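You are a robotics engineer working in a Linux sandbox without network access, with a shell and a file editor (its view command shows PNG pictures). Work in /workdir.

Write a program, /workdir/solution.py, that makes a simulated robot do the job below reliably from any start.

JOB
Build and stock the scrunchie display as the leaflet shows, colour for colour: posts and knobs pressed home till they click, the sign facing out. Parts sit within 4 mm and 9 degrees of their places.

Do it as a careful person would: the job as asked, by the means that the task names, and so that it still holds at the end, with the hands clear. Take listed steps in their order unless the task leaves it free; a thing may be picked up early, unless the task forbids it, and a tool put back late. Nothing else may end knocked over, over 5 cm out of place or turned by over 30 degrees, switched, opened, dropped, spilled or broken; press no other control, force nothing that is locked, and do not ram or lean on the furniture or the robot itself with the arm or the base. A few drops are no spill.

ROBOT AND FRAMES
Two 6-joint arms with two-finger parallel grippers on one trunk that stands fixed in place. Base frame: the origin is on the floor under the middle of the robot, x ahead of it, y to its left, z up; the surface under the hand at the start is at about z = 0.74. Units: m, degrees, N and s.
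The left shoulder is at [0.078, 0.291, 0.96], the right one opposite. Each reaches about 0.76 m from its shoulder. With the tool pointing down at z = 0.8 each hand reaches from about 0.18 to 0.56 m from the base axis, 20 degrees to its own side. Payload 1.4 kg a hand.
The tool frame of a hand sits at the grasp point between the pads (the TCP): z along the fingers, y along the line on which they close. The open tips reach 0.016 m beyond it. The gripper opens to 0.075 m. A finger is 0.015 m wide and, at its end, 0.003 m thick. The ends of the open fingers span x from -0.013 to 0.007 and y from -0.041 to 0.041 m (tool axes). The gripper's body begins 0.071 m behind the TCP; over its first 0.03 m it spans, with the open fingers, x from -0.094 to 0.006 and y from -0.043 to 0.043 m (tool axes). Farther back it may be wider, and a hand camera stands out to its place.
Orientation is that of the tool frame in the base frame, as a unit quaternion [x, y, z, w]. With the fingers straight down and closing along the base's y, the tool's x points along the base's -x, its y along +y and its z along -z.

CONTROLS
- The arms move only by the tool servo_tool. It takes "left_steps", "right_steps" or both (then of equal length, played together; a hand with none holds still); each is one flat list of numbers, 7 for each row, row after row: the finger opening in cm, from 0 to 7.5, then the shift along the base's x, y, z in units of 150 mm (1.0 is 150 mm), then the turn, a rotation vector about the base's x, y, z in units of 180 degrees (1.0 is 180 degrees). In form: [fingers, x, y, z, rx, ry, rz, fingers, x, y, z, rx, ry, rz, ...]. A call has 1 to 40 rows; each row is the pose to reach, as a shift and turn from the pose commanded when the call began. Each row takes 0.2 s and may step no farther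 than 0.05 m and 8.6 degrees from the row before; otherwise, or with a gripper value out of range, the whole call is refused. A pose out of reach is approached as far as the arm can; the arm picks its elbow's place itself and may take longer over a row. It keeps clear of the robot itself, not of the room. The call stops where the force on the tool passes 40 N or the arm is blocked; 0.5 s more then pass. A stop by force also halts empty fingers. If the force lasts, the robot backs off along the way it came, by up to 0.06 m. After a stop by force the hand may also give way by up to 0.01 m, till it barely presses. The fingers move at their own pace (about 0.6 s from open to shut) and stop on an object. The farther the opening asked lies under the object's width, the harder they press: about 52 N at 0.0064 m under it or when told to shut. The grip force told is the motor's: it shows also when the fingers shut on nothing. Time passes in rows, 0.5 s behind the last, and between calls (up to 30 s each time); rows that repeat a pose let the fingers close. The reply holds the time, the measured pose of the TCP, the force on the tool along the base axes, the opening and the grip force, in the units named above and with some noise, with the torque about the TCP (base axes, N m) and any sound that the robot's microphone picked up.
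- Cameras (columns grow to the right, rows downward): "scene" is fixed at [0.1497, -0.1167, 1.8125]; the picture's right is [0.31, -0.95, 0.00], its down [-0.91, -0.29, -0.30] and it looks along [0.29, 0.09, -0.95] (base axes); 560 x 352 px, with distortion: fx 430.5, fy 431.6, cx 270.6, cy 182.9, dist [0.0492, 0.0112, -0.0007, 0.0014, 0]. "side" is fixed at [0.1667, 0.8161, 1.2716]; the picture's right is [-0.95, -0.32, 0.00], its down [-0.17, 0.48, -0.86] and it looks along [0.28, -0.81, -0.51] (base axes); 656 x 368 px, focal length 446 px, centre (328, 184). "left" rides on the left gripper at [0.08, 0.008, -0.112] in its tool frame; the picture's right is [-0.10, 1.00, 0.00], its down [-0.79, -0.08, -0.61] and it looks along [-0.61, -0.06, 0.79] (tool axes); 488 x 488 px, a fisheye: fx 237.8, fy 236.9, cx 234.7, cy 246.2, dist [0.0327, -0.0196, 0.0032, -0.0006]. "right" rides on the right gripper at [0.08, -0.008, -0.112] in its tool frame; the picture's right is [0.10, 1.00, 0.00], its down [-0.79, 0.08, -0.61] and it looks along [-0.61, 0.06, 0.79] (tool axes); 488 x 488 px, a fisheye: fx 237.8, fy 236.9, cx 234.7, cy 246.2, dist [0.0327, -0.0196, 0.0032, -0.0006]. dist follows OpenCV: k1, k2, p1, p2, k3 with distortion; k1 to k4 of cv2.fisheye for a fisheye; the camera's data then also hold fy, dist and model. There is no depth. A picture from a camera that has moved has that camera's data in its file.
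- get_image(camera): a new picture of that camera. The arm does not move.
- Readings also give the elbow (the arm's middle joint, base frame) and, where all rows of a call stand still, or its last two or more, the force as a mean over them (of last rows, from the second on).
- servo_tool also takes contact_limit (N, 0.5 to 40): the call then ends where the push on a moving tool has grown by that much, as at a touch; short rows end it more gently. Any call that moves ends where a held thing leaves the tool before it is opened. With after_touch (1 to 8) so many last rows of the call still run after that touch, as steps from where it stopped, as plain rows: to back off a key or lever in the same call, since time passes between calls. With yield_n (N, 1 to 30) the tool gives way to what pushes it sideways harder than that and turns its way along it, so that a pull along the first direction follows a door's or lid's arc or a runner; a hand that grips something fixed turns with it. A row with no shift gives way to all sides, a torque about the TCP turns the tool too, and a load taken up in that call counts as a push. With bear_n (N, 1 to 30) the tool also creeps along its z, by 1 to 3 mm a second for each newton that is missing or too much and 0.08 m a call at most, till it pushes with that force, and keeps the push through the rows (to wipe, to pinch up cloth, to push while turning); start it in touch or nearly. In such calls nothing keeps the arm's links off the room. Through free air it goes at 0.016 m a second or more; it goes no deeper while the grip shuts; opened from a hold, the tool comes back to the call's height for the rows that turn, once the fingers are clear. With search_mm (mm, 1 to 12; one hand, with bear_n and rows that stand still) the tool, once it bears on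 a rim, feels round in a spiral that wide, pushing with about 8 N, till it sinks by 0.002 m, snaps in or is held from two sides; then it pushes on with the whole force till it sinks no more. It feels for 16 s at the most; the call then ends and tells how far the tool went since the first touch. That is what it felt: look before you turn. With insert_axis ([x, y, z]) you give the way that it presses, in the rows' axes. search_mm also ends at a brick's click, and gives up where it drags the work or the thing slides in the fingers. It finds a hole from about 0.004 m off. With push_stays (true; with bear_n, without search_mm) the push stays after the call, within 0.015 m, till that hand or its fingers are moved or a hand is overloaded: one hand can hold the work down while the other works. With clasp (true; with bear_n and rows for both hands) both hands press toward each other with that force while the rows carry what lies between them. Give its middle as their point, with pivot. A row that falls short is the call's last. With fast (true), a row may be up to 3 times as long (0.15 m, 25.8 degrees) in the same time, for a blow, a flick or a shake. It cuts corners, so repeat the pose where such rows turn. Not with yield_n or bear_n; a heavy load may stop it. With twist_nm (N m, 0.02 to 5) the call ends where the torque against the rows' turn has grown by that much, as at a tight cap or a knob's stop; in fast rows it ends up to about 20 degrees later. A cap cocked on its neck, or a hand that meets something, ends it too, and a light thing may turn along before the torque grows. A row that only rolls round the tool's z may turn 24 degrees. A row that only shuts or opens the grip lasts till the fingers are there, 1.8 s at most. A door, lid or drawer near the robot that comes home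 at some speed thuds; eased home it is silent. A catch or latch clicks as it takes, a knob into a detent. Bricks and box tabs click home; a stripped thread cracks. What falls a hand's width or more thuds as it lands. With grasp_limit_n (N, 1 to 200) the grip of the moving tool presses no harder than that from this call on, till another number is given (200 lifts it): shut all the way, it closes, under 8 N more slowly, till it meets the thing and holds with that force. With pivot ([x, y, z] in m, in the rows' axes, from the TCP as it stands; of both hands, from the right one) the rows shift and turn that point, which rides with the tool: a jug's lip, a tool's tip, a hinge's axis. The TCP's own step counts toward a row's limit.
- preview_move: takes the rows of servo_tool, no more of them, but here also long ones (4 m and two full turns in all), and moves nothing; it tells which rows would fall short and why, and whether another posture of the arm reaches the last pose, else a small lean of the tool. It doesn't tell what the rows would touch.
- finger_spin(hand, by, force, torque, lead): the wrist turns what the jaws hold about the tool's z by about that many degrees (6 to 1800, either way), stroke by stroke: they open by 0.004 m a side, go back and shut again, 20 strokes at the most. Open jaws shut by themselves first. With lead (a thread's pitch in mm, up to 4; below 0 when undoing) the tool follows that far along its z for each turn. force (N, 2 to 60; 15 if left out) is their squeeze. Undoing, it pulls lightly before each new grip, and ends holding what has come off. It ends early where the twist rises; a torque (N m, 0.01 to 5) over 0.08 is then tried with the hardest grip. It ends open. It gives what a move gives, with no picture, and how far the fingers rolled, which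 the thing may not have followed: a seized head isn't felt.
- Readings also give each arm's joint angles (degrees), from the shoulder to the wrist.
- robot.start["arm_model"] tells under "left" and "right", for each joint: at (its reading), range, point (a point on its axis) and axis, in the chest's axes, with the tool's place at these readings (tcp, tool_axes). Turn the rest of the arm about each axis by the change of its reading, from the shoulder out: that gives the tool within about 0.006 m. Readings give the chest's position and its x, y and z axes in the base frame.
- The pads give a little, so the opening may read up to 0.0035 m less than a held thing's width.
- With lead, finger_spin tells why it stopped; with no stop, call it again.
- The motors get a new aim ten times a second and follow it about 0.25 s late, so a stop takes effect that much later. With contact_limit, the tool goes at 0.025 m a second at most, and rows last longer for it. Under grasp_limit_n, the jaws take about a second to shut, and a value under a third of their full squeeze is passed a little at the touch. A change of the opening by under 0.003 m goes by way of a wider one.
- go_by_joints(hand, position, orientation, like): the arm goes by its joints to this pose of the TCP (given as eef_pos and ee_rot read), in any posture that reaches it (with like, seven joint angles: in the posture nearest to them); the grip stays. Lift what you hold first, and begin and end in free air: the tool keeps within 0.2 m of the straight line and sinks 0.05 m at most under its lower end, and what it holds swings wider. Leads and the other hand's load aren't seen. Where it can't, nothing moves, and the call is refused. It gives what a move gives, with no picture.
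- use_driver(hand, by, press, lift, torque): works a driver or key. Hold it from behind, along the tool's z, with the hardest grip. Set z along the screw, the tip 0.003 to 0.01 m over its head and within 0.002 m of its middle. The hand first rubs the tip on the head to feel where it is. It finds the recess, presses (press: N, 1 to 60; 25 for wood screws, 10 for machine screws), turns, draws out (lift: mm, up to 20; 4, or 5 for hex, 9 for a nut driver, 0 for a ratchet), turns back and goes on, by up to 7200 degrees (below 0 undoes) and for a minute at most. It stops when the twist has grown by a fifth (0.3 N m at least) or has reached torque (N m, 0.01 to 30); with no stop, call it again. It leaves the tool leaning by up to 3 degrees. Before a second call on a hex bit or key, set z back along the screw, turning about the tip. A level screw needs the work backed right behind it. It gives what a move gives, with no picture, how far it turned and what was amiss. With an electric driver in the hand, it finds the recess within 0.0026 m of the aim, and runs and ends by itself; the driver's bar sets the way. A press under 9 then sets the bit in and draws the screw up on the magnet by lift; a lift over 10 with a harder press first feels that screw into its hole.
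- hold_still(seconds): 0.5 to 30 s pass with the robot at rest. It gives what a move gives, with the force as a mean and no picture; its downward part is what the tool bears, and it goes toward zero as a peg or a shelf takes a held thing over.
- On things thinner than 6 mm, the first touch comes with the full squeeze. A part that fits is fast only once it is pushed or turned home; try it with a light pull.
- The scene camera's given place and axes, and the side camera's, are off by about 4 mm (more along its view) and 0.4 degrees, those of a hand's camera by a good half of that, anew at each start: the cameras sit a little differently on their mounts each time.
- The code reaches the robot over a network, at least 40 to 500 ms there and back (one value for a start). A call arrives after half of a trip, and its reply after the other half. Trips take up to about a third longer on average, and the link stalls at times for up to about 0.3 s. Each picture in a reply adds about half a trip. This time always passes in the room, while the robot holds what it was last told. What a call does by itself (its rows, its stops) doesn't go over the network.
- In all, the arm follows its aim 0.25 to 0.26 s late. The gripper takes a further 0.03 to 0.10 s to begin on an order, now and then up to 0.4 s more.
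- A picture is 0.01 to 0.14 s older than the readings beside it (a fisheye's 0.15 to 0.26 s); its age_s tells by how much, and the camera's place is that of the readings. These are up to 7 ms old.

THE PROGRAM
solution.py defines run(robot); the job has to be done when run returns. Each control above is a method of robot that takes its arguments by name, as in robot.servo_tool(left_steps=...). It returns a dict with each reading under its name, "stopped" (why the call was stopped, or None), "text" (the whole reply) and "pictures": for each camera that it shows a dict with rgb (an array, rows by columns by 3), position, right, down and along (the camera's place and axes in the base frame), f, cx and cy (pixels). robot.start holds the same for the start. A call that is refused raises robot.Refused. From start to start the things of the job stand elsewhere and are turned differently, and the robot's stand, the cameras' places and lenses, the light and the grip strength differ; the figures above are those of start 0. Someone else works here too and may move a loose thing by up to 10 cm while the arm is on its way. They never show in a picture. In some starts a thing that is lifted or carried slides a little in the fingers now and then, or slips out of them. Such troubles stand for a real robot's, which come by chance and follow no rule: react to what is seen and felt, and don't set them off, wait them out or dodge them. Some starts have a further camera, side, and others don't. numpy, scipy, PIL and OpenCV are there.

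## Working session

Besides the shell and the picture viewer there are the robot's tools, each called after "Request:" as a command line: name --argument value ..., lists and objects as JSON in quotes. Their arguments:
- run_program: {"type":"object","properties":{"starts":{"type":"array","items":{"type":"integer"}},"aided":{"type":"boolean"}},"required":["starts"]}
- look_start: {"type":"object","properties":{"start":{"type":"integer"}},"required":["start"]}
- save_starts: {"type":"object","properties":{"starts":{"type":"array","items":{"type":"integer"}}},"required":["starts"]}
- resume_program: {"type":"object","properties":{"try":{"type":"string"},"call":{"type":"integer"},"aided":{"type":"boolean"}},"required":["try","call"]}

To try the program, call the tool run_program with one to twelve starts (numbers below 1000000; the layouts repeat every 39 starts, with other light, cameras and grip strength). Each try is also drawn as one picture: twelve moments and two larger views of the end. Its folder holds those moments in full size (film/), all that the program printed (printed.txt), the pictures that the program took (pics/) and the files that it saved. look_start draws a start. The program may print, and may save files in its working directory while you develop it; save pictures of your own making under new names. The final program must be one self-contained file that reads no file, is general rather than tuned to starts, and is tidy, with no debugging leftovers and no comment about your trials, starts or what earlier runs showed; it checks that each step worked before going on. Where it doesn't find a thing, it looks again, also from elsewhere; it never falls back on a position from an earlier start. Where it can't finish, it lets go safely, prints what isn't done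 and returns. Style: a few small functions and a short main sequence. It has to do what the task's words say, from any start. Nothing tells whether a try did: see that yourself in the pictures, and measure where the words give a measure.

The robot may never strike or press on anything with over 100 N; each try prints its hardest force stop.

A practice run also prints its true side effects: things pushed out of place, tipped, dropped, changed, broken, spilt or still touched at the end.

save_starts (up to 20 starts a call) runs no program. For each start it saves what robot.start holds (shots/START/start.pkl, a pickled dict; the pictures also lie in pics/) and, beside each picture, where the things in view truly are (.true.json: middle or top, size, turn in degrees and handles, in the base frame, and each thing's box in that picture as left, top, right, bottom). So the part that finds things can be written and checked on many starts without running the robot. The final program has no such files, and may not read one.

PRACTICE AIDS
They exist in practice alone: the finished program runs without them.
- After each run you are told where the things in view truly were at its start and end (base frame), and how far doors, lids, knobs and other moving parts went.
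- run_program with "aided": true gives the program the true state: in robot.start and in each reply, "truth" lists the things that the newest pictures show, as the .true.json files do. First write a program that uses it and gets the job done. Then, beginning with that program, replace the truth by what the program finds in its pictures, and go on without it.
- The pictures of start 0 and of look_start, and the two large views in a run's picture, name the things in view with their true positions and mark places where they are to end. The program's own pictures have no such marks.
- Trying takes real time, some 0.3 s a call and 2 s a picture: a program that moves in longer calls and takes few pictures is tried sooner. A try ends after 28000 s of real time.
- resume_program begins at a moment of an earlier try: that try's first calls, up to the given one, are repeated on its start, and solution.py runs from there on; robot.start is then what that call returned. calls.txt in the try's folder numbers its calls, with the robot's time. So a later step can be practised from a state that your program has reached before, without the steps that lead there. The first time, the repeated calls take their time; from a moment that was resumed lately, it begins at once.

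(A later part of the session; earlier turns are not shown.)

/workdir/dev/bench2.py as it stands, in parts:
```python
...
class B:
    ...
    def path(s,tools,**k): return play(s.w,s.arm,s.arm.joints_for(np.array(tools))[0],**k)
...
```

```bash
cd /workdir; cat src/b_vision.py src/c_world.py
```

```text
# ---------------------------------------------------------------- outlines of the things

# How the logarithm of R, G and B changes from the inside of an edge to its outside.
ANY, BRIGHTER, WARMER = np.zeros(3), np.ones(3) / 3, np.array([3.0, -1.8, -1.2])
FINGER_FRONT = np.array([[0.0076, 0.0018, 0.0121], [0.0076, 0.0064, -0.0141], [0.0076, 0.0204, -0.0477]])
FINGER_BACK = np.array([[-0.0179, 0, 0], [-0.038, 0, -0.032]])
FINGER_ROOT = np.array([[0.007, 0.027, -0.062], [0.007, -0.002, -0.062], [-0.005, 0, 0.016]])


def edge(points, along, outward, cue, slack=0.0):
    """Rows of: point, direction along the edge, outward direction, colour cue, looseness of the model."""
    return np.hstack([np.broadcast_to(part, (len(points), np.size(part) if np.ndim(part) < 2 else 3))
                      for part in (points, along, outward, cue, slack)])


def line(a, b, outward, cue, step, slack=0.0):
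    count = max(1, round(np.linalg.norm(b - a) / step))
    return edge(a + (np.arange(count)[:, None] + 0.5) / count * (b - a), unit(b - a), outward, cue, slack)


def spokes(count):
    return turn(Z, np.arange(count) * 360 / count) @ X


def rectangle(centre, half, step, cue_for):
    """The four sides of a level rectangle; cue_for(a point of a side, its outward direction) gives the cue."""
    sides = [(centre + out * half, np.cross(Z, out) * half, out) for out in (X, -X, Y, -Y)]
    return [line(mid - arm, mid + arm, out, cue_for(mid, out), step) for mid, arm, out in sides]


def mat_outline(eye):
    rows = np.vstack(rectangle(0 * Z, MAT_HALF, 0.008, lambda mid, out: WARMER))
    rows[:, 2] = np.where(np.sum((eye - rows[:, :3]) * rows[:, 6:9], 1) > 0, -1, 1) * MAT_HALF[2]
    return [rows[(rows[:, 6] < 0.5) | (abs(rows[:, 1]) > 0.27)]]


def block_outline(half, eye):
    """The top of a wooden block: warmer than the mat behind it, brighter than its own sides."""
    return rectangle(half * Z, half, 0.005, lambda mid, out: -BRIGHTER if (eye - mid) @ out > 0 else -WARMER)


def plinth_outline(eye, open_holes, open_slot):
    top, ring = PLINTH_HALF * Z, spokes(12)
    rows = block_outline(PLINTH_HALF, eye)
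    rows += [edge(top + [HOLE_X[name], HOLE_Y, 0] + HOLE_R * ring, np.cross(Z, ring), ring, BRIGHTER)
             for name in open_holes]
    return rows + rectangle(top + SLOT_Y * Y, SLOT_HALF, 0.004, lambda mid, out: BRIGHTER) * open_slot


def rod_outline(low, high, radius, eye, step):
    across = unit(np.cross(Z, eye))
    return [line(low * Z + out * radius, high * Z + out * radius, out, ANY, step) for out in (across, -across)]


def rim_outline(height, radius, eye, end):
    """The half of a rod's upper (end 1) or lower (end -1) rim that shows against the background."""
    ring = spokes(16)
    ring = ring[ring @ unit(eye * [1, 1, 0]) * end * np.sign(eye[2] - height) < -0.3]
    return [edge(height * Z + radius * ring, np.cross(Z, ring), ring, ANY, 0.0003)]


def post_outline(length, eye, free_tenon):
    """A post's origin is the middle of the shoulder above its tenon."""
    top = length - TENON
    rows = rod_outline(0.002, top - PEG - 0.002, POST_R, eye, 0.003) + rod_outline(top - 0.004, top, PEG_R, eye, 0.002)
    rows += rim_outline(top - 0.0005, PEG_R, eye, 1) + rim_outline(0, POST_R, eye, -1)
    if free_tenon:
        rows += rod_outline(-TENON + 0.002, -0.006, TENON_R, eye, 0.002) + rim_outline(-TENON + 0.001, TENON_R, eye, -1)
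    return rows


def ring_outline(eye):
    ring = spokes(48)
    core, along = ring * (RING_R - RING_TUBE), np.cross(Z, ring)
    out = unit(np.cross(along, eye - core))
    out *= np.sign(np.sum(out * ring, 1))[:, None]
    return [edge(core + out * [RING_TUBE, RING_TUBE, RING_HALF + 0.0005], along, out, ANY, 0.0011)]


def knob_outline(eye):
    view = unit(eye)
    side = unit(np.cross(view, X + 0.01 * Y))
    out = spokes(40)[:, :2] @ [side, np.cross(view, side)]
    points = KNOB_R * (out + view * KNOB_R / np.linalg.norm(eye))
    return [edge(points, np.cross(view, out), out, ANY, 0.0002)[abs(points[:, 2]) < KNOB_HALF - 0.002]]


def sign_outline(eye, sunk):
    """The edges between a face that shows and one that does not; sunk is how much of the foot is hidden."""
    rows = []
    for a, b in ((X, Y), (X, Z), (Y, Z)):
        arm = np.cross(a, b) * SIGN_HALF
        for face, other in [(i * a, j * b) for i in (1, -1) for j in (1, -1)]:
            mid = (face + other) * SIGN_HALF
            if ((eye - mid) @ face > 0) != ((eye - mid) @ other > 0):
                rows.append(line(mid - arm, mid + arm, face + other, ANY, 0.003))
    return [part[part[:, 2] >= sunk - SIGN_HALF[2]] for part in rows]


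def finger_outline(opening):
    rows = []
    for side in (1, -1):
        tip, knee, hip = (FINGER_FRONT + Y * opening / 2) * [1, side, 1]
        back = (FINGER_BACK + Y * opening / 2) * [1, side, 1]
        rows += [line(tip, knee, side * Y, BRIGHTER, 0.003), line(knee, hip, side * Y, BRIGHTER, 0.003),
                 line(*back, -side * Y, BRIGHTER, 0.005), line(tip - side * 0.0015 * Y, tip, X + Z, BRIGHTER, 0.0005)]
    return rows


# ---------------------------------------------------------------- matching outlines with a picture

def find_edges(picture, hidden, pixels, normals, cues, reach):
    """Colour steps along the normal of each pixel: their distances from it, and how well each fits the cue (0 to 1)."""
    steps = np.arange(-reach - 3, reach + 4)
    rays = pixels[:, None] + steps[:, None] * normals[:, None]
    across, rgb = normals[:, None, ::-1] * [1, -1], picture["rgb"].astype(np.float32)
    colour = sum(sample(rgb, rays + k * across) for k in (-1, 0, 1)) / 3
    size = np.linalg.norm(gaussian_filter1d(colour, 0.8, axis=1, order=1), axis=2)
    slope = gaussian_filter1d(np.log(colour + 12), 1.0, axis=1, order=1)
    grey = slope.mean(2)
    fit = np.where(cues.any(1)[:, None], np.einsum("nsc,nc->ns", slope, cues),
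                   np.hypot(0.6 * grey, 2.5 * np.linalg.norm(slope - grey[..., None], axis=2)))
    before, here, after = size[:, :-2], size[:, 1:-1], size[:, 2:]
    distance = steps[1:-1] + 0.5 * (before - after) / np.minimum(before - 2 * here + after, -1e-6)
    clear = cv2.dilate(sample(hidden, rays, 1), np.ones((1, 5)))[:, 1:-1] == 0
    peak = (here > before) & (here >= after) & clear
    return np.where(peak, distance, 0), np.clip((fit[:, 1:-1] - 0.02) / 0.08, 0, 1) * peak, clear[:, reach + 2]


def settle(jacobian, covariance, distance, strength, floor, step, narrowing):
    """Pairs edge points with colour steps, from the prior's range down to the pixel.
    Returns the evidence (vector and information matrix) and how well each point is matched."""
    leeway = narrowing * np.sqrt(np.sum(jacobian @ covariance * jacobian, 1))
    for share in (1.2, 0.9, 0.7, 0.5, 0.35, 0.25, 0.17, 0.12, 0.08, 0.04, 0, 0):
        sigma = np.hypot(share * leeway, floor)
        near = strength * np.exp(-0.5 * ((distance - (jacobian @ step)[:, None]) / sigma[:, None]) ** 2)
        total = near.sum(1)
        support = total / (total + 0.15)
        target, weight = np.sum(near * distance, 1) / (total + 1e-9), support / (2.5 * sigma ** 2)
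        evidence, information = jacobian.T @ (weight * target), jacobian.T @ (jacobian * weight[:, None])
        step = np.linalg.solve(np.eye(len(step)) + covariance @ information, covariance @ evidence)
    return evidence, information, support


class Belief:
    """One Gaussian over named blocks of unknowns."""

    def __init__(self):
        self.index, self.mean, self.covariance = {}, np.zeros(0), np.zeros((0, 0))

    def __getitem__(self, name):
        return self.mean[self.index[name]]

    def restart(self, name, sd):
        if name not in self.index:
            self.index[name] = len(self.mean) + np.arange(len(sd))
            self.mean, self.covariance = np.pad(self.mean, (0, len(sd))), np.pad(self.covariance, (0, len(sd)))
        rows = self.index[name]
        self.mean[rows] = self.covariance[rows] = self.covariance[:, rows] = 0
        self.loosen(name, sd)

    def loosen(self, name, sd):
        """sd: a deviation for each unknown, or a matrix whose rows are independent ways to be off."""
        ways = np.diag(sd) if np.ndim(sd) == 1 else sd
        self.covariance[np.ix_(self.index[name], self.index[name])] += ways.T @ ways

    def forget(self, name):
        keep = np.setdiff1d(np.arange(len(self.mean)), self.index.pop(name))
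        self.mean, self.covariance = self.mean[keep], self.covariance[np.ix_(keep, keep)]
        self.index = {key: np.searchsorted(keep, rows) for key, rows in self.index.items()}

    def gain(self, rows, information):
        prior = self.covariance[np.ix_(rows, rows)]
        return self.covariance[:, rows] @ np.linalg.inv(np.eye(len(rows)) + information @ prior)


def spread(shift, lift=0.0, spin=0.0, tip=0.0):
    """Deviations of a pose: level shift and lift (m), spin about z and tip (degrees)."""
    return np.r_[shift, shift, lift, np.radians([tip, tip, spin])]


# ---------------------------------------------------------------- what the robot knows

class Thing:
    """A part or fixture. Its pose is counted from its parent: the arm or the thing that holds it, else the base."""

    def __init__(self, kind, label, half):
        self.kind, self.label, self.half = kind, label, half
        self.frame, self.parent = None, None
        self.sure = self.support = self.in_view = 0.0
        self.maybe_lying = kind == "knob"

    @property
    def held(self):
        return isinstance(self.parent, Arm)

    @property
    def fitted(self):
        return isinstance(self.parent, Thing) and self.parent.kind == "plinth"

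    def solid(self, frame):
        """The thing as a box or a cylinder: its pose, half sizes and whether it is round."""
        if self.kind == "post":
            half = POST_LENGTH[self.label] / 2
            return frame @ pose((half - TENON) * Z), np.array([POST_R, POST_R, half]), True
        return frame, self.half, self.kind in ("ring", "knob")

    def corners(self, frame):
        frame, half, is_round = self.solid(frame)
        level = spokes(12) if is_round else np.array([X + Y, X - Y, Y - X, -X - Y])
        return place(frame, np.vstack([level + Z, level - Z]) * half)


class Arm:
    """An arm's readings, and where its tool and camera truly are, by the errors estimated so far."""

    def __init__(self, name, belief, start):
        self.name, self.side, self.belief = name, HANDS[name], belief
        self.joints, self.play, self.grip, self.halted = None, np.zeros(6), WIDEST, False
        self.read(start)
        self.command, self.mount = self.read_tool, inverse(self.read_tool) @ camera_pose(start["pictures"][name])
        errors = {"zero": np.radians([1.2, 1.2, 1.5, 3, 2.5, 3]), "sag": np.radians([0, 1.5, 1.5, 4, 4, 4]),
                  "backlash": np.radians([0.15] * 6), "base": spread(0.012, 0.008, 0, 0.9), "wobble": np.zeros(6),
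                  "tool": spread(0.0015, 0.002, 0.3, 0.3), "mount": spread(0.003, 0.003, 0.25, 0.25)}
        for key, sd in errors.items():
            belief.restart((name, key), sd)

    def read(self, reply):
        self.opening = reply[self.name + "_width"]
        self.read_tool = pose(reply[self.name + "_eef_pos"], Rotation.from_quat(reply[self.name + "_ee_rot"]).as_matrix())
        joints = joints_for(self.side, self.read_tool)[0]
        self.play, self.joints = self.play if self.joints is None else self.play_at(joints), joints

    def play_at(self, joints):
        """On which side of its backlash each joint will rest (-1 to 1) at these readings."""
        change = joints - self.joints
        return np.clip(self.play + np.sign(change) * np.maximum(abs(change) - 0.1, 0) / 0.2, -1, 1)

    def error(self, key):
        return self.belief[self.name, key]

    def joint_terms(self, joints):
        """The factors by which each kind of error turns the joints away from their readings."""
        tool, points, axes = forward(self.side, joints)
        weight = -np.cross(axes, place(tool, [HAND_CENTRE]) - points)[..., 2]
        return {"zero": 1, "sag": weight, "backlash": self.play_at(joints)}

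    def offsets(self, joints):
        return np.degrees(sum(self.error(key) * factor for key, factor in self.joint_terms(joints).items()))

    def frames(self):
        """What stands before and after the ideal arm: its displaced mounting, and its displaced fingers."""
        base = pose(arm_base(self.side))
        return nudged(base, self.error("base")) @ inverse(base), nudged(pose(), self.error("tool"))

    def tools_at(self, joints):
        before, after = self.frames()
        return nudged(before @ forward(self.side, joints + self.offsets(joints))[0] @ after, self.error("wobble"))

    def joints_for(self, tools):
        """The readings at which the tool truly has these poses, and the degrees that the joints have to spare."""
        before, after = self.frames()
        true, spare = joints_for(self.side, inverse(before) @ nudged(tools, -self.error("wobble")) @ inverse(after))
        joints = true - self.offsets(true - self.offsets(true))
        return joints, np.minimum(spare + 1, spare_of(joints))

    def tool(self):
        return self.tools_at(self.joints)

    def camera(self):
        return self.tool() @ nudged(self.mount, self.error("mount"))

    def tool_terms(self):
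        """How each block of unknowns shifts and turns the tool."""
        tool, points, axes = forward(self.side, self.joints + self.offsets(self.joints))
        jacobian = np.hstack([np.cross(axes, tool[:3, 3] - points), axes]).T
        terms = {key: jacobian * factor for key, factor in self.joint_terms(self.joints).items()}
        terms.update(base=np.eye(6), tool=np.kron(np.eye(2), tool[:3, :3]), wobble=np.eye(6))
        terms["base"][:3, 3:] = np.cross(np.eye(3), tool[:3, 3] - arm_base(self.side)).T
        return {(self.name, key): block for key, block in terms.items()}


class World:
    """The poses of the things and the errors of the arms and cameras, estimated together from the pictures."""

    def __init__(self, robot):
        self.robot, self.things, self.belief = robot, [], Belief()
        self.clicked, self.grasps_tried = False, []
        self.arms = {name: Arm(name, self.belief, robot.start) for name in HANDS}
        self.belief.restart("scene", spread(0.005, 0.007, 0.5, 0.5))

    def call(self, control, **arguments):
        reply = getattr(self.robot, control)(**arguments)
        for sound in re.findall("snap|pop", str(reply.get("heard"))):
            self.clicked = sound == "snap"
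        if "left_eef_pos" in reply:
            for arm in self.arms.values():
                arm.read(reply)
        return reply

    def add(self, kind, frame, sd, label=None, parent=None, half=None):
        thing = Thing(kind, label, HALF_SIZES.get(kind, half))
        self.things.append(thing)
        self.belief.restart((thing, "swell"), [1.0])
        self.put(thing, frame, sd, parent)
        return thing

    def put(self, thing, frame, sd, parent=None):
        thing.frame, thing.parent = frame, parent
        self.belief.restart(thing, np.zeros(6))
        self.belief.loosen(thing, sd)

    def remove(self, thing):
        self.things.remove(thing)
        self.belief.forget(thing)
        self.belief.forget((thing, "swell"))

    def own_pose(self, thing):
        return nudged(thing.frame, self.belief[thing])

    def where(self, thing):
        """The pose in the base frame of a thing, or of an arm's tool."""
        if isinstance(thing, Thing):
            return self.where(thing.parent) @ self.own_pose(thing)
        return thing.tool() if thing else pose()

    def load(self, arm):
        return next((thing for thing in self.things if thing.parent is arm), None)

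    def all(self, kind, label=None):
        return [thing for thing in self.things if thing.kind == kind and label in (None, thing.label)]

    def one(self, kind, label=None):
        return self.all(kind, label)[0]

    def outline(self, thing, eye):
        if thing.kind == "plinth":
            filled = [post.label for post in self.all("post") if post.fitted]
            return plinth_outline(eye, [name for name in HOLE_X if name not in filled],
                                  not any(sign.fitted for sign in self.all("sign")))
        if thing.kind == "post":
            return post_outline(POST_LENGTH[thing.label], eye, thing.held)
        if thing.kind == "sign":
            return sign_outline(eye, 0 if thing.held else 0.012)
        if thing.kind == "rack":
            return block_outline(RACK_HALF, eye)
        return {"mat": mat_outline, "ring": ring_outline, "knob": knob_outline}[thing.kind](eye)

    def camera(self, name, picture):
        """Where the camera truly stood for this picture, which must be from the present moment."""
        return self.arms[name].camera() if name in HANDS else nudged(camera_pose(picture), self.belief[name])

    def hidden(self, name, picture, with_fingers=True):
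        """The pixels outside the lens's circle or behind the robot."""
        mask = np.zeros(picture["rgb"].shape[:2], np.float32)
        if name in HANDS:
            rows, columns = np.indices(mask.shape)
            mask[np.hypot(columns - picture["cx"], rows - picture["cy"]) > 1.09 * picture["f"]] = 1
            arm = self.arms[name]
            camera, half = inverse(arm.tool()) @ arm.camera(), arm.opening / 2
            finger = np.vstack([FINGER_FRONT, FINGER_BACK, FINGER_ROOT]) + half * Y
            shapes = [np.array([[x, y, z] for x, z in ((0.007, -0.062), (-0.01, -0.16), (-0.05, -0.07))
                                for y in (-half - 0.025, half + 0.025)])]
            for shape in shapes + [finger, finger * [1, -1, 1]] * with_fingers:
                cover(mask, project(picture, camera, shape))
        else:
            ball = 0.06 * np.vstack([spokes(8), Z, -Z])
            for arm in self.arms.values():
                links = np.vstack([forward(arm.side, arm.joints)[1][:5], place(arm.tool(), [-0.1 * Z - 0.03 * X, -0.03 * Z]),
                                   arm.camera()[:3, 3]])
                for link in zip(links, links[1:]):
                    cover(mask, project(picture, camera_pose(picture), np.vstack([end + ball for end in link])))
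        return cv2.dilate(mask, np.ones((3, 3)))

    def masks(self, name, picture, things):
        """For each of these things, the pixels in which the robot or another thing may stand before it."""
        camera, robot = self.camera(name, picture), self.hidden(name, picture)
        corners = {thing: thing.corners(self.where(thing)) for thing in self.things}
        depths = {thing: np.linalg.norm(points - camera[:3, 3], axis=1) for thing, points in corners.items()}
        shapes = {thing: project(picture, camera, points) for thing, points in corners.items()
                  if thing.kind in PARTS and np.min((points - camera[:3, 3]) @ camera[:3, 2]) > 0}
        masks = [robot.copy() if thing else self.hidden(name, picture, False) for thing in things]
        for thing, mask in zip(things, masks):
            for other, shape in shapes.items():
                if other is not thing and (depths[other].mean() < depths[thing].max() if thing else other.held):
                    cover(mask, shape)
        return masks

    def edge_terms(self, name, picture, thing):
        """For a thing's edge points (thing None: the fingers): pixels, normals, colour cues, looseness and,
        for each block of unknowns, how it moves the points along their normals."""
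        camera, arm = self.camera(name, picture), self.arms.get(name)
        frame = self.where(thing or arm)
        rows = np.vstack(self.outline(thing, place(inverse(frame), camera[:3, 3])) if thing
                         else finger_outline(arm.opening))
        points = place(frame, rows[:, :3])
        pixels = project(picture, camera, points)
        slopes = np.stack([project(picture, camera, points + 1e-5 * axis) - pixels for axis in (X, Y, Z)], 1) / 1e-5
        along, outward = (np.einsum("ni,nij->nj", rows[:, k:k + 3] @ frame[:3, :3].T, slopes) for k in (3, 6))
        normals = unit(along[:, ::-1] * [1, -1])
        normals *= np.sign(np.sum(normals * outward, 1))[:, None]
        pull = np.einsum("nij,nj->ni", slopes, normals)
        pixels[behind_stand(points, camera)] = -99

        def about(origin, axes=pose()):
            return np.hstack([pull, np.cross(points - origin[:3, 3], pull)]) @ np.kron(np.eye(2), axes[:3, :3])

        terms = {(name, "mount"): -about(camera, arm.tool())} if arm else {name: -about(camera)}
        if thing:
            terms[thing, "swell"] = np.hypot(0.3, 0.0002 * np.linalg.norm(pull, axis=1))[:, None]
            terms[thing] = about(frame, self.where(thing.parent))
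            if isinstance(thing.parent, Thing):
                terms[thing.parent] = about(self.where(thing.parent))
            if arm and not thing.held:
                terms.update({key: -about(arm.tool()) @ block for key, block in arm.tool_terms().items()})
        return pixels, normals, rows[:, 9:12], np.hypot(0.7, rows[:, 12] * np.linalg.norm(pull, axis=1)), terms

    def match(self, name, picture, things):
        """Updates all the estimates from one picture of these things (None among them: the fingers)."""
        for thing in filter(None, things):
            self.belief.restart((thing, "swell"), [1.0])
        belief, start = self.belief, self.belief.mean.copy()
        for narrowing in (1.0, 0.06):
            found = []
            for thing, mask in zip(things, self.masks(name, picture, things)):
                pixels, normals, cues, floor, terms = self.edge_terms(name, picture, thing)
                jacobian = np.zeros((len(pixels), len(belief.mean)))
                for key, block in terms.items():
                    jacobian[:, belief.index[key]] = block
                distance, strength, clear = find_edges(picture, mask, pixels, normals, cues, 30)
                done = jacobian @ (belief.mean - start) - (terms[thing, "swell"] @ belief[thing, "swell"] if thing else 0)
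                found.append((jacobian, distance + done[:, None], strength, floor, clear))
            jacobian, distance, strength, floor, clear = map(np.concatenate, zip(*found))
            columns = np.flatnonzero(jacobian.any(0))
            evidence, information, support = settle(jacobian[:, columns], belief.covariance[np.ix_(columns, columns)],
                                                    distance, strength, floor, (belief.mean - start)[columns], narrowing)
            gain = belief.gain(columns, information)
            belief.mean = start + gain @ evidence
        belief.covariance = belief.covariance - gain @ information @ belief.covariance[columns]
        belief.covariance = (belief.covariance + belief.covariance.T) / 2
        cuts = np.cumsum([len(part[0]) for part in found])[:-1]
        for thing, share, shows in zip(things, np.split(support, cuts), np.split(clear, cuts)):
            if thing:
                thing.support, thing.in_view = share[shows].sum() / max(shows.sum(), 1), shows.mean()
```

```bash
cd /workdir; R=runs/059_start287; sed -n 520,560p $R/calls.txt | cut -c1-150; ls $R/pics/*.png | xargs -n1 basename | awk -F_ '$1>515 && $1<600' | tr '\n' ' '; cat dev/sheet.py 2>/dev/null | head -20; ls dev
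```

```text
520 959.5 s servo_tool
521 960.8 s hold_still
522 961.0 s get_image
523 964.2 s servo_tool
524 967.0 s servo_tool
525 972.3 s servo_tool
526 973.2 s servo_tool
527 974.4 s servo_tool
528 976.2 s servo_tool
529 977.5 s hold_still
530 977.8 s get_image
531 986.0 s servo_tool
532 987.3 s servo_tool
533 988.5 s hold_still
534 988.8 s get_image
535 994.8 s servo_tool
536 996.0 s hold_still
537 996.2 s get_image
538 998.2 s servo_tool
539 999.5 s hold_still
540 999.7 s get_image
541 1002.9 s servo_tool
542 1004.3 s servo_tool
543 1005.6 s servo_tool
544 1008.9 s servo_tool
545 1011.2 s servo_tool
546 1012.4 s servo_tool
547 1013.6 s hold_still
548 1013.9 s get_image
549 1019.4 s servo_tool
550 1023.7 s servo_tool
551 1025.0 s servo_tool
552 1026.4 s servo_tool
553 1028.0 s servo_tool
554 1031.8 s servo_tool
555 1035.6 s servo_tool
556 1036.8 s hold_still
557 1037.0 s get_image
558 1040.8 s hold_still
559 1041.1 s get_image
560 1048.2 s servo_tool
517_right.png 520_right.png 526_right.png 534_right.png 537_right.png 540_right.png 545_right.png 548_right.png 551_right.png 559_right.png 563_right.png 566_right.png 571_right.png 574_right.png 577_right.png 585_right.png 590_right.png 593_right.png 596_right.png __pycache__
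bare.py
basic.py
bench.py
bench2.py
build.py
crop.py
crop2.py
dbg.py
e70.py
e71.py
e72.py
e73.py
e74.py
e75.py
e76.py
e77.py
e78.py
e79.py
e80.py
e81.py
e82.py
e83.py
e84.py
e85.py
e86.py
e87.py
e88.py
e89.py
ed.py
edge0.py
ends.py
full.py
geo.py
harness.py
kin.py
leaf.py
lib.py
ov.py
pics.py
probe.py
probe2.py
probe3.py
replay.py
signfake.py
signonly.py
sync1.py
sync2.py
t1.py
t10.py
t11.py
t12.py
t13.py
t14.py
t2.py
t20.py
t21.py
t22.py
t23.py
t24.py
t25.py
t26.py
t27.py
t28.py
t29.py
t3.py
t30.py
t31.py
t32.py
t4.py
t40.py
t41.py
t42.py
t43.py
t44.py
t45.py
t46.py
t47.py
t48.py
t49.py
t5.py
t50.py
t51.py
t52.py
t53.py
t54.py
t55.py
t56.py
t57.py
t58.py
t59.py
t6.py
t60.py
t61.py
t62.py
t63.py
t64.py
t65.py
t66.py
t67.py
t68.py
t69.py
t7.py
t70.py
t71.py
t72.py
t73.py
t74.py
t75.py
t76.py
t77.py
t8.py
t80.py
t81.py
t82.py
t83.py
t84.py
t85.py
t86.py
t87.py
t9.py
t90.py
t91.py
t92.py
tr.sh
tv.sh
```

```bash
cd /workdir; cat dev/harness.py; cat runs/058_start261/solution.py; sed -n 1,60p src/a_geom.py
```

```text
"""dev wrappers: log calls, snapshots and overlays"""
import re, pickle, time, os, sys, cv2, traceback, functools, numpy as np
import lib, dbg
from lib import *
np.set_printoptions(precision=4,suppress=True,linewidth=200)
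S={'n':0,'truth':None,'t0':time.time(),'w':None}
def log(*a):
    with open('trace.txt','a') as f: print(f"{S['n']:3d}",*a,file=f)
class Spy:
    def __init__(s,robot): s.r=robot; s.start=robot.start; s.Refused=robot.Refused; S['truth']=robot.start.get('truth')
    def __getattr__(s,n):
        def f(**k):
            o=getattr(s.r,n)(**k); S['n']+=1
            if o.get('truth'): S['truth']=o['truth']
            if n=='servo_tool':
                h='left' if 'left_steps' in k else 'right'; opt={a:b for a,b in k.items() if 'steps' not in a and a!='insert_axis'}
                if o.get('stopped') or 'heard' in o or opt: log('  servo',h,opt,'stopped',str(o.get('stopped'))[-75:-40],'heard',o.get('heard'),'w',o[h+'_width'],'F',o[h+'_ft_force'],[v for a,v in o.items() if 'went' in a])
                extra=[l for l in o['text'].split('\n') if not re.match(r'(time|left_|right_|chest|truth|heard|left joints|right joints)',l)]
                if extra and len(extra[0])>3 and not o.get('stopped'): log('   text',str(extra)[:300])
            return o
        return f
def near(w,t):
    T=S['truth']
    if not T or t.kind not in PARTS+('plinth',): return ''
    f=t.solid(w.where(t))[0]; key={'ring':'scrunchie','post':str(t.label)+' post','knob':'knob','sign':'sign','plinth':'plinth'}[t.kind]
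    c=[x for x in T if key in x['name']]
    if not c: return ''
    x=min(c,key=lambda x:np.linalg.norm(x['centre']-f[:3,3]))
    d=f[:3,3]-x['centre']
    if np.linalg.norm(d)>0.05: return ''
    return f"err {np.round(d*1000,1)} tilt {x['tilt']:.0f}/{np.degrees(np.arccos(min(1,f[2,2]))):.0f}"
_match=World.match
def match(w,name,pic,things):
    S['w']=w; probe=sys._getframe(1).f_code.co_name.startswith(('tell_','votes_'))
    if not probe:
        r,w.robot=w.robot,None; os.makedirs('snap',exist_ok=True); k=S['k']=S.get('k',0)+1
        if S.get('snapn')!=S['n']: S['snapn']=S['n']; pickle.dump((w,name,pic,S['truth']),open(f'snap/{S["n"]:03d}_{name}.pkl','wb'))
        w.robot=r; before={t:w.where(t) for t in things if t}; tool=w.arms[name].tool() if name in HANDS else None
    _match(w,name,pic,things)
    if probe: return
    if S.get('ovn')!=S['n']: S['ovn']=S['n']; S['ov']=[]
    S['ov']+=[t for t in things if t not in S['ov']]; os.makedirs('ov',exist_ok=True)
    cv2.imwrite(f'ov/{S["n"]:03d}_{name}.jpg',dbg.overlay(w,name,pic,[t for t in S['ov'] if t is None or t in w.things])[:,:,::-1])
    log('   ',name,dbg.fmt(twist_between(tool,w.arms[name].tool())) if tool is not None and None in things else '',*[f"{t.kind[:3]} {t.support:.2f}/{t.in_view:.1f} "+(dbg.fmt(twist_between(before[t],w.where(t)))+' '+near(w,t) if t.kind in PARTS else '') for t in things if t])
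def traced(name,show):
    f=getattr(lib,name)
    @functools.wraps(f)
    def g(*a,**k):
        o=f(*a,**k); log(name,show(o,*a,**k)); return o
    setattr(lib,name,g)
class Stop(BaseException): pass
def go(robot,main=None,limit=2):
    World.match=match
    traced('plan_move',lambda m,w,parts,goal,rise:f"{m.thing.kind} {m.thing.label} at {w.where(m.thing)[:3,3].round(3)} cost {m.cost:.1f} {m.arm.name} tilt {np.degrees(np.arctan2(-m.hold[2,0],-m.hold[2,2])):.0f} {'direct' if m.goal is goal else 'relay'}")
    traced('sightings',lambda o,*a:[f"{l or k} {s:.2f} {p[0]:.3f},{p[1]:.3f}" for s,p,k,l in o])
    def nose_log(o,w,arm,*a):
        L=sys._getframe(2).f_locals
        if 'corner_place' in L: return f"{1000*L['corner_place']().round(4)}"
        if 'nose' not in L or 'misses' not in L: return ''
        return f"{1000*(L['nose'](arm.tool())-L['nose'](L['aim'](L['rise'])))[:3,3].round(4)} rot {np.degrees(twist_between(L['aim'](0),arm.tool())[3:]).round(1)} pass {L.get('misses')}"
    traced('come_down',nose_log); traced('bear_down',nose_log); traced('feel_forward',nose_log)
    _glide=lib.glide
    def glide(w,arm,*a,**k):
        o=_glide(w,arm,*a,**k); L=sys._getframe(1).f_locals
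        if sys._getframe(1).f_code.co_name in ('slot_in','lower'): log('  slot',dbg.fmt(twist_between(pose(),inverse(L['aim'](0)@w.own_pose(L['sign']))@w.where(L['sign']))),'F',o[arm.name+'_ft_force'],'lag',(1000*(arm.command-arm.read_tool)[:3,3]).round(1))
        return o
    lib.glide=glide
    _play=lib.play
    def play(w,arm,path,**k):
        o=_play(w,arm,path,**k); F=sys._getframe(1); who=F.f_code.co_name
        if who=='glide': who=sys._getframe(3).f_code.co_name
        m=(arm.read_tool-forward(arm.side,np.array(path[-1]))[0])[:3,3]*1000
        if S.get('all') or np.linalg.norm(m)>6 and who in ('travel','take','arrive'): log('  MISS',who,m.round(),'j',arm.joints.round(),'dj',(arm.joints-path[-1]).round(1),'F',o[arm.name+'_ft_force'])
        return o
    lib.play=play
    traced('tell_posts',lambda o,*a:o.round(0).tolist())
    def pr(*a):
        log('PRINT',*a); print(S['n'],*a); S['bad']=S.get('bad',0)+('Setback' in a[0])
        if S['bad']>=limit: raise Stop()
    lib.print=pr
    try: (main or lib.run)(Spy(robot))
    except Stop: pass
    except Exception: traceback.print_exc(file=sys.stdout)
    print('calls',S['n'],'real',round(time.time()-S['t0']))
def restore(robot,run,call):
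    import glob
    w,name,pic,S['truth']=pickle.load(open(glob.glob(f'/workdir/runs/{run}/snap/{call:03d}_*.pkl')[0],'rb')); w.robot=robot; w.clicked=False; S['n']=call; w.one('mat').half=MAT_HALF
    if name in HANDS: w.match(name,pic,[None,w.one('mat'),w.one('plinth'),w.one('rack')])
    return w,name,pic

def resume(robot,run,call,first,last=99,limit=2):
    """go on with the job from step number first"""
    def main(r):
        w,name,pic=restore(r,run,call)
        for step in list(lib.steps())[first:last]: lib.attempt(w,lib.fit,*step)
        lib.overview(w)
    go(robot,main,limit)
import sys; sys.path.insert(0,'/workdir/dev')
import harness, lib
from harness import *
def main(r):
    w,name,pic=restore(r,'053_start261',189); arm=w.arms['left']; arm.read(r.start); arm.command=arm.read_tool
    ring=w.load(arm); ring.frame=shifted(ring.frame,-0.006*arm.tool()[0,:3])
    steps=list(lib.steps())
    for step in steps[4:5]: lib.attempt(w,lib.fit,*step)
def run(robot):
    f=lib.has_swung
    def g(w,arm,a,b):
        o=f(w,arm,a,b); import e88; log('SWUNG',o,e88.kept(w,arm,a,b,8)); return o
    lib.has_swung=g
    harness.go(robot,main,3)
"""Builds and stocks the scrunchie display: posts, rings layer by layer, knobs and the sign.

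The poses of the things and the errors of the soft arms are estimated together, by matching outlines with the pictures.
Each part is looked at, taken, brought over its place, felt into it and checked; after a setback the step is tried anew.
"""
import re
from collections import namedtuple
from itertools import permutations, product

import cv2
import numpy as np
from scipy.ndimage import gaussian_filter1d
from scipy.spatial.transform import Rotation

HANDS, WIDEST = {"left": 1, "right": -1}, 0.075
X, Y, Z = np.eye(3)

# Measures of the parts (m). Every thing has its own frame, with z up when it stands as it should.
TABLE_Z, MAT_Z, PLINTH_Z = 0.740, 0.752, 0.780
MAT_HALF = np.array([0.29, 0.361, 0.006])
PLINTH_HALF = np.array([0.125, 0.055, 0.014])
HOLE_X = {"short": -0.08, "tall": 0.0, "medium": 0.08}
HOLE_Y, HOLE_R = 0.016, 0.006
SLOT_Y, SLOT_HALF = -0.0373, np.array([0.046, 0.003, 0.0])
RACK_HALF = np.array([0.085, 0.018, 0.01])
SIGN_HALF = np.array([0.045, 0.0025, 0.0225])
HOLDER_HALF, SIGN_SUNK = np.array([0.027, 0.012, 0.008]), 0.0105
POST_LENGTH = {"short": 0.072, "medium": 0.0915, "tall": 0.111}
POST_R, TENON_R, TENON, PEG_R, PEG = 0.008, 0.0057, 0.018, 0.004, 0.009
RING_R, RING_TUBE, RING_HALF = 0.0262, 0.009, 0.0097
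KNOB_R, KNOB_HALF = 0.0135, 0.012
HALF_SIZES = {"mat": MAT_HALF, "plinth": PLINTH_HALF, "rack": RACK_HALF, "sign": SIGN_HALF, "holder": HOLDER_HALF,
              "ring": np.array([RING_R, RING_R, RING_HALF]), "knob": np.array([KNOB_R, KNOB_R, KNOB_HALF])}
PARTS = ("post", "ring", "knob", "sign")


# ---------------------------------------------------------------- poses and cameras

def unit(v):
    return v / (np.linalg.norm(v, axis=-1, keepdims=True) + 1e-12)


def turn(axis, degrees):
    """Rotation matrices; axis and angle may be stacks."""
    angle = np.radians(np.asarray(degrees, float))[..., None, None]
    k = np.cross(np.eye(3), axis[..., None, :])
    return np.eye(3) + np.sin(angle) * k + (1 - np.cos(angle)) * (k @ k)


def pose(position=(0, 0, 0), rotation=np.eye(3)):
    """4 x 4 poses; position and rotation may be stacks."""
    position = np.asarray(position, float)
    out = np.zeros(np.broadcast_shapes(position.shape[:-1], rotation.shape[:-2]) + (4, 4))
    out[..., :3, :3], out[..., :3, 3], out[..., 3, 3] = rotation, position, 1
    return out


def place(frame, points):
    return np.asarray(points, float) @ np.swapaxes(frame[..., :3, :3], -1, -2) + (
        frame[..., None, :3, 3] if frame.ndim > 2 else frame[:3, 3])
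```

```bash
cd /workdir; export OMP_NUM_THREADS=1; cat > dev/sheet.py <<'E'
import sys,glob,os,cv2,numpy as np
run,a,b=sys.argv[1],int(sys.argv[2]),int(sys.argv[3]); out=sys.argv[4] if len(sys.argv)>4 else 'a'
ims=[]
for f in sorted(glob.glob(f'/workdir/runs/{run}/pics/*.png')):
    n=int(os.path.basename(f).split('_')[0])
    if a<=n<=b:
        im=cv2.imread(f)
        im=cv2.resize(im[40:360,84:404],(330,330))[::-1,::-1].copy() if 'scene' not in f else cv2.resize(im[60:330,170:440],(330,330))
        cv2.putText(im,os.path.basename(f)[:-4],(4,16),0,0.55,(0,0,255),2); ims.append(im)
while len(ims)%5: ims.append(ims[0]*0)
cv2.imwrite(f'/workdir/tmp/{out}.png',np.vstack([np.hstack(ims[i:i+5]) for i in range(0,len(ims),5)]))
E
python dev/sheet.py 059_start287 545 604; ls runs/059_start287/pics/*.png | xargs -n1 basename | tr '\n' ' ' | cut -c1-3000; grep -c get_image runs/059_start287/calls.txt
```

```text
000_left.png 000_right.png 000_scene.png 000_side.png 005_scene.png 009_left.png 013_left.png 017_left.png 021_left.png 028_right.png 032_right.png 036_right.png 040_right.png 046_scene.png 052_left.png 055_left.png 061_left.png 066_left.png 069_left.png 080_left.png 084_left.png 087_left.png 094_left.png 098_left.png 101_left.png 109_left.png 119_left.png 122_left.png 126_left.png 135_left.png 138_left.png 141_left.png 151_left.png 156_left.png 159_left.png 168_left.png 171_left.png 174_left.png 178_left.png 181_left.png 185_left.png 189_left.png 192_left.png 201_left.png 204_left.png 207_left.png 210_left.png 214_left.png 218_left.png 221_left.png 224_left.png 233_left.png 236_left.png 240_left.png 246_left.png 249_left.png 253_left.png 258_right.png 261_right.png 270_right.png 273_right.png 276_right.png 280_right.png 283_right.png 288_right.png 291_right.png 294_right.png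 303_right.png 306_right.png 309_right.png 315_right.png 318_right.png 323_right.png 328_left.png 331_left.png 340_left.png 343_left.png 346_left.png 351_left.png 356_left.png 360_left.png 363_left.png 366_left.png 375_left.png 378_left.png 381_left.png 385_left.png 388_left.png 392_left.png 398_right.png 401_right.png 406_right.png 409_right.png 413_right.png 417_right.png 421_right.png 425_right.png 428_right.png 431_right.png 437_right.png 440_right.png 443_right.png 446_right.png 450_right.png 454_right.png 460_right.png 463_right.png 466_right.png 469_right.png 473_right.png 476_right.png 480_right.png 483_right.png 487_right.png 490_right.png 493_right.png 496_right.png 500_right.png 503_right.png 508_right.png 511_right.png 514_scene.png 517_right.png 520_right.png 526_right.png 534_right.png 537_right.png 540_right.png 545_right.png 548_right.png 551_right.png 559_right.png 563_right.png 566_right.png 571_right.png 574_right.png 577_right.png 585_right.png 590_right.png 593_right.png 596_right.png 604_right.png 613_scene.png 615_scene.png 619_left.png 622_left.png 625_left.png 628_left.png 633_right.png 636_right.png 640_right.png 643_right.png 646_scene.png 648_scene.png 651_left.png 654_left.png 657_left.png 660_left.png 664_right.png 667_right.png 670_right.png 674_right.png 677_scene.png 679_scene.png 682_left.png 685_left.png 688_left.png 691_left.png 695_right.png 698_right.png 701_right.png 704_right.png 708_scene.png 710_scene.png 713_left.png 716_left.png 719_left.png 722_left.png 726_right.png 729_right.png 732_right.png 735_right.png 738_scene.png 740_scene.png 743_left.png 746_left.png 749_left.png 752_left.png 756_right.png 759_right.png 762_right.png 765_right.png 
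188
```

View /workdir/tmp/a.png

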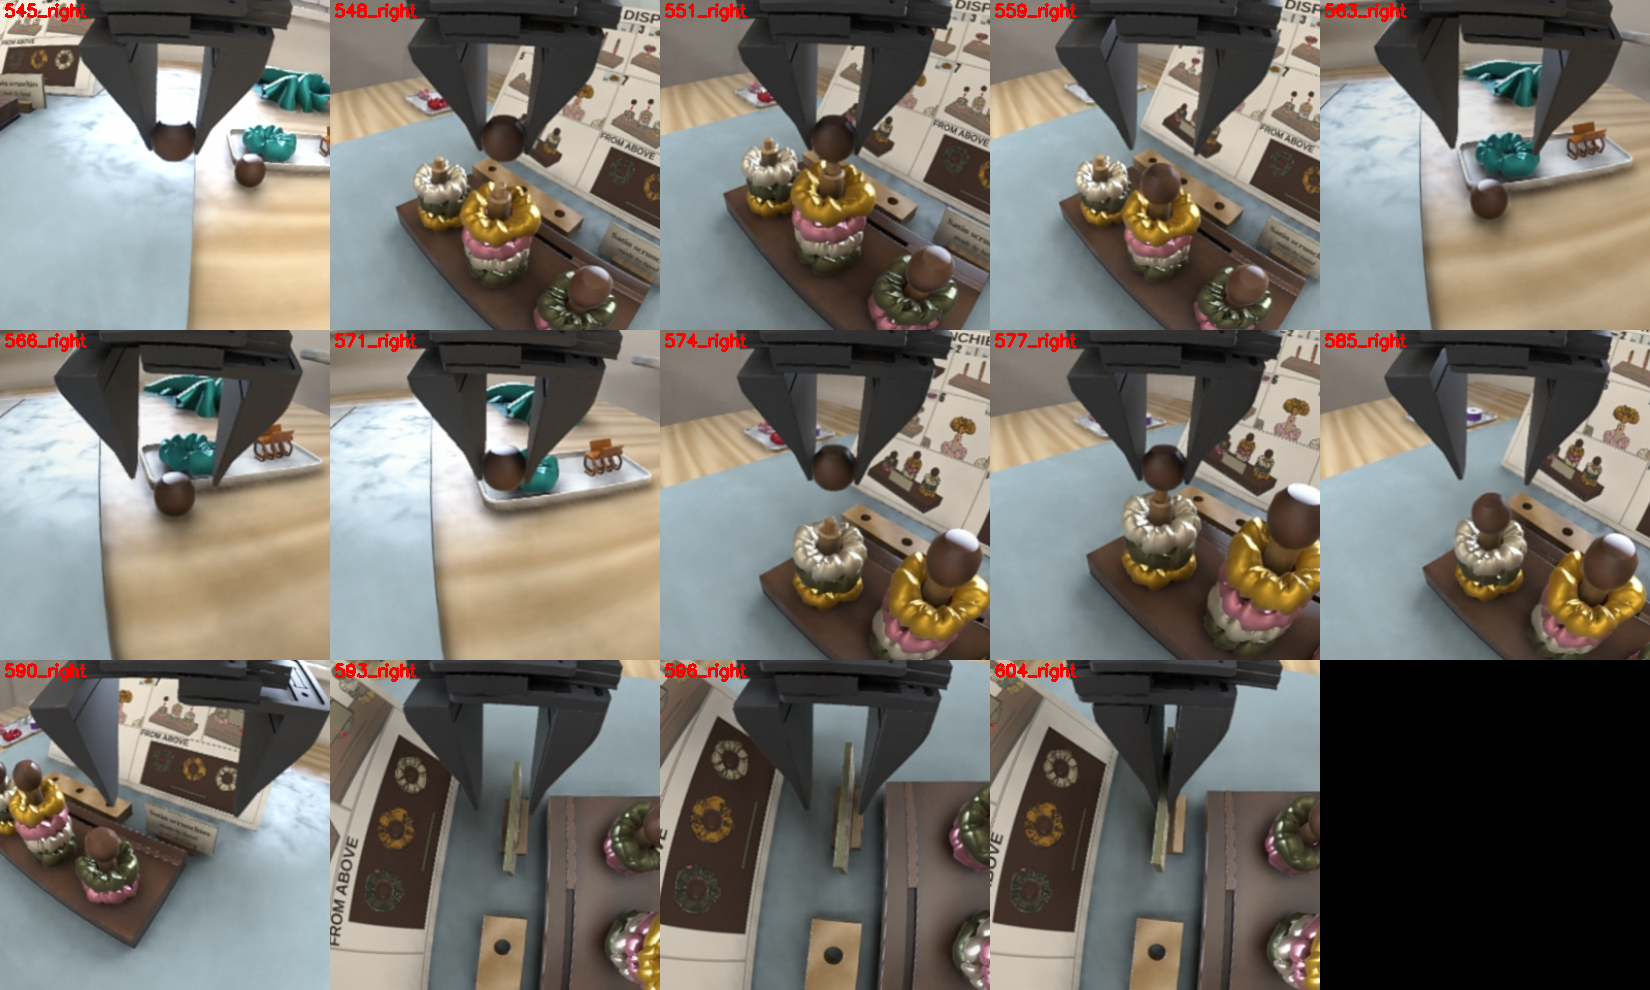

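```bash
cd /workdir; export OMP_NUM_THREADS=1; python dev/sheet.py 059_start287 613 643 b; for s in 271 283 267; do echo $s; ls runs/059_start$s/pics/*.png | xargs -n1 basename | sed 's/_left.png/L/;s/_right.png/R/;s/_scene.png/S/' | tr '\n' ' '; echo; done
```

```text
271
000L 000R 000S 000_side.png 005S 009L 013L 017L 021L 028R 031R 035R 039R 045S 051L 054L 060L 064L 068L 078L 082L 085L 095L 098L 102L 111L 115L 118L 127L 131L 134L 142L 146L 149L 155L 158L 161L 167L 170L 174L 178L 181L 190L 193L 196L 203L 207L 214S 217L 223L 227L 230L 235L 239L 242L 246L 250L 255L 258L 261L 270L 273L 276L 282L 287L 291L 294L 297L 305S 308R 311R 320R 323R 326R 329R 332R 336R 340R 343R 351R 354R 358R 361R 365R 369R 372R 375R 384R 388R 391R 394R 398R 402R 407L 410L 419L 422L 425L 430L 433L 437L 440L 444L 449L 452L 455L 461L 465L 470L 475R 478R 486R 490R 493R 497R 501R 505R 509R 512R 515R 519R 523R 526R 529R 532R 535R 538R 547R 550R 553R 560R 563R 566R 572R 575R 578R 584R 592R 597S 601L 604L 607L 610L 613L 616L 619L 626L 629L 632L 640L 648R 651R 654R 661R 664R 669R 680R 687S 691L 694L 697L 706L 709L 714L 723L 
283
000L 000R 000S 000_side.png 005S 009L 013L 017L 021L 028R 032R 036R 040R 046S 052R 055R 064R 068R 071R 081R 085R 088R 094R 098R 101R 111R 115R 118R 127R 131R 134R 142R 147L 150L 159L 163L 166L 170L 175L 181S 184L 191L 194L 197L 201L 204L 213L 216L 219L 224L 228L 232L 235L 238L 245L 248L 251L 256L 259L 263L 269R 272R 281R 284R 287R 290R 294R 299R 302R 305R 310R 314R 317R 323R 326R 330R 335R 338R 344R 348R 351R 355R 358R 362R 365R 369R 372R 380R 383R 386R 392R 396R 400R 404L 407L 416L 419L 422L 426L 430L 435L 438L 441L 449L 452L 455L 459L 463L 467L 470L 473L 476L 485L 488L 491L 495L 498L 502L 509R 512R 515R 518R 522R 525R 529R 532R 536R 539R 542R 545R 548R 552R 558R 561R 564R 570R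 579R 582R 585R 592R 595R 598R 607R 610R 613R 621R 624R 627R 633R 642R 646R 649R 652R 661R 664R 670R 679R 
267
000L 000R 000S 000_side.png 005S 009L 013L 017L 021L 028R 031R 035R 039R 045S 051L 054L 060L 064L 068L 077L 080L 084L 090L 093L 097L 106L 110L 113L 122L 126L 129L 136L 147L 156L 165L 177L 186L 197L 207L 216L 227L 231L 238L 248L 258L 271S 275L 278L 285L 294L 305L 314L 322L 332L 343L 351L 360L 368L 379L 388L 397L 406L 417S 421L 424L 431L 439L 442L 445L 453L 456L 459L 463L 467L 471L 475L 478L 483L 487L 490L 494L 499L 503L 508R 511R 518R 521R 524R 527R 532R 536R 539R 542R 547R 550R 553R 556R 559R 563R 566R 570R 577R 581R 584R 587R 590R 594R 598R 601R 607R 610R 613R 616R 619R 623R 627L 630L 637L 640L 644L 648L 652L 656L 659L 662L 668L 671L 674L 678L 681L 685L 688L 691L 698L 701L 704L 707L 710L 714L 720R 723R 726R 729R 734R 737R 740R 743R 747R 750R 753R 756R 759R 762R 767R 771R 774R 780R 785R 793R 796R 799R 802R 807R 811R 814R 820R 828R 831R 834R 839R 842R 845R 853R 858R 861R 864R 873R 876R 881R 891R 
```

View /workdir/tmp/b.png

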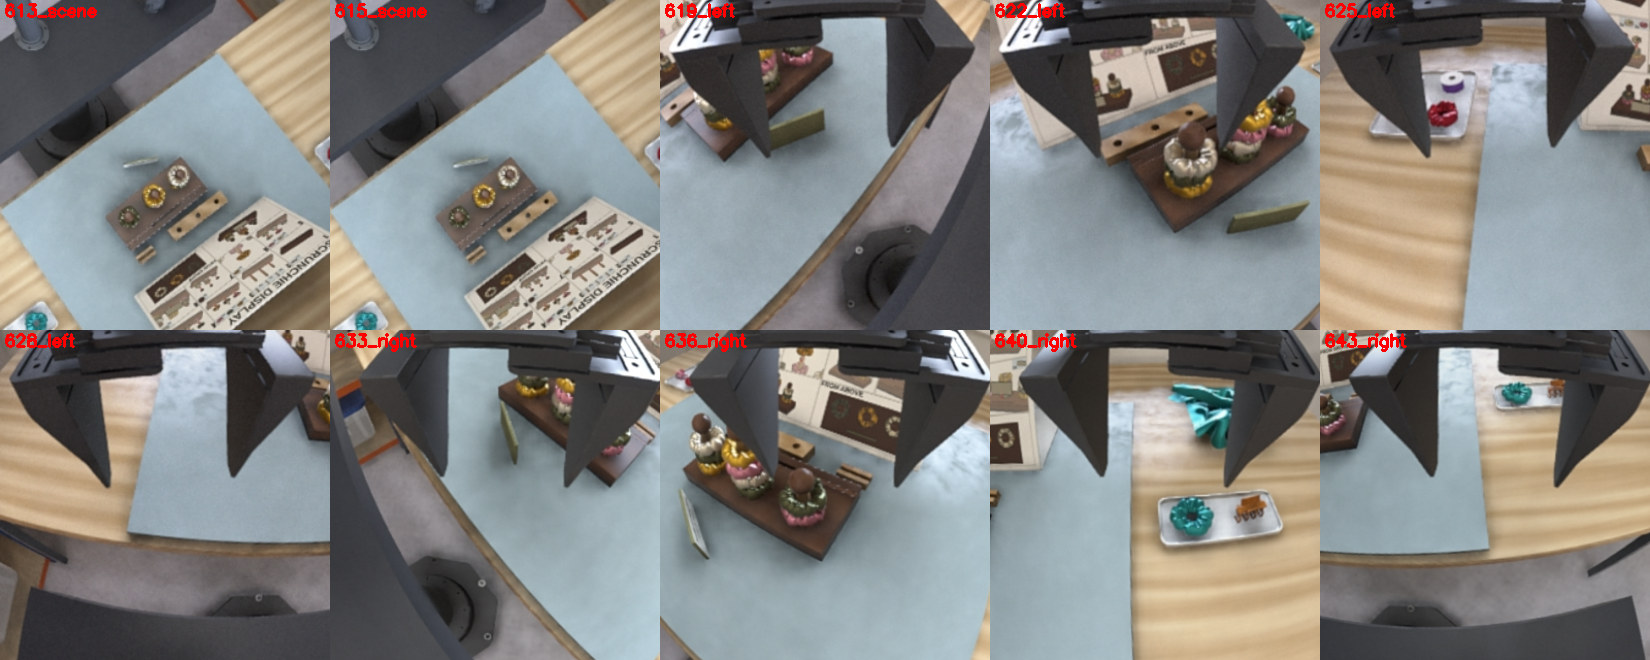

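```bash
cd /workdir; export OMP_NUM_THREADS=1; python dev/sheet.py 059_start271 178 235 a; python dev/sheet.py 059_start283 147 201 b; python dev/sheet.py 059_start267 113 231 c; python - <<'E'
import cv2,numpy as np
a,b=cv2.imread('/workdir/tmp/a.png'),cv2.imread('/workdir/tmp/b.png'); cv2.imwrite('/workdir/tmp/a.png',np.vstack([a[:660],b[:660]]))
E
```

```text
(no output)
```

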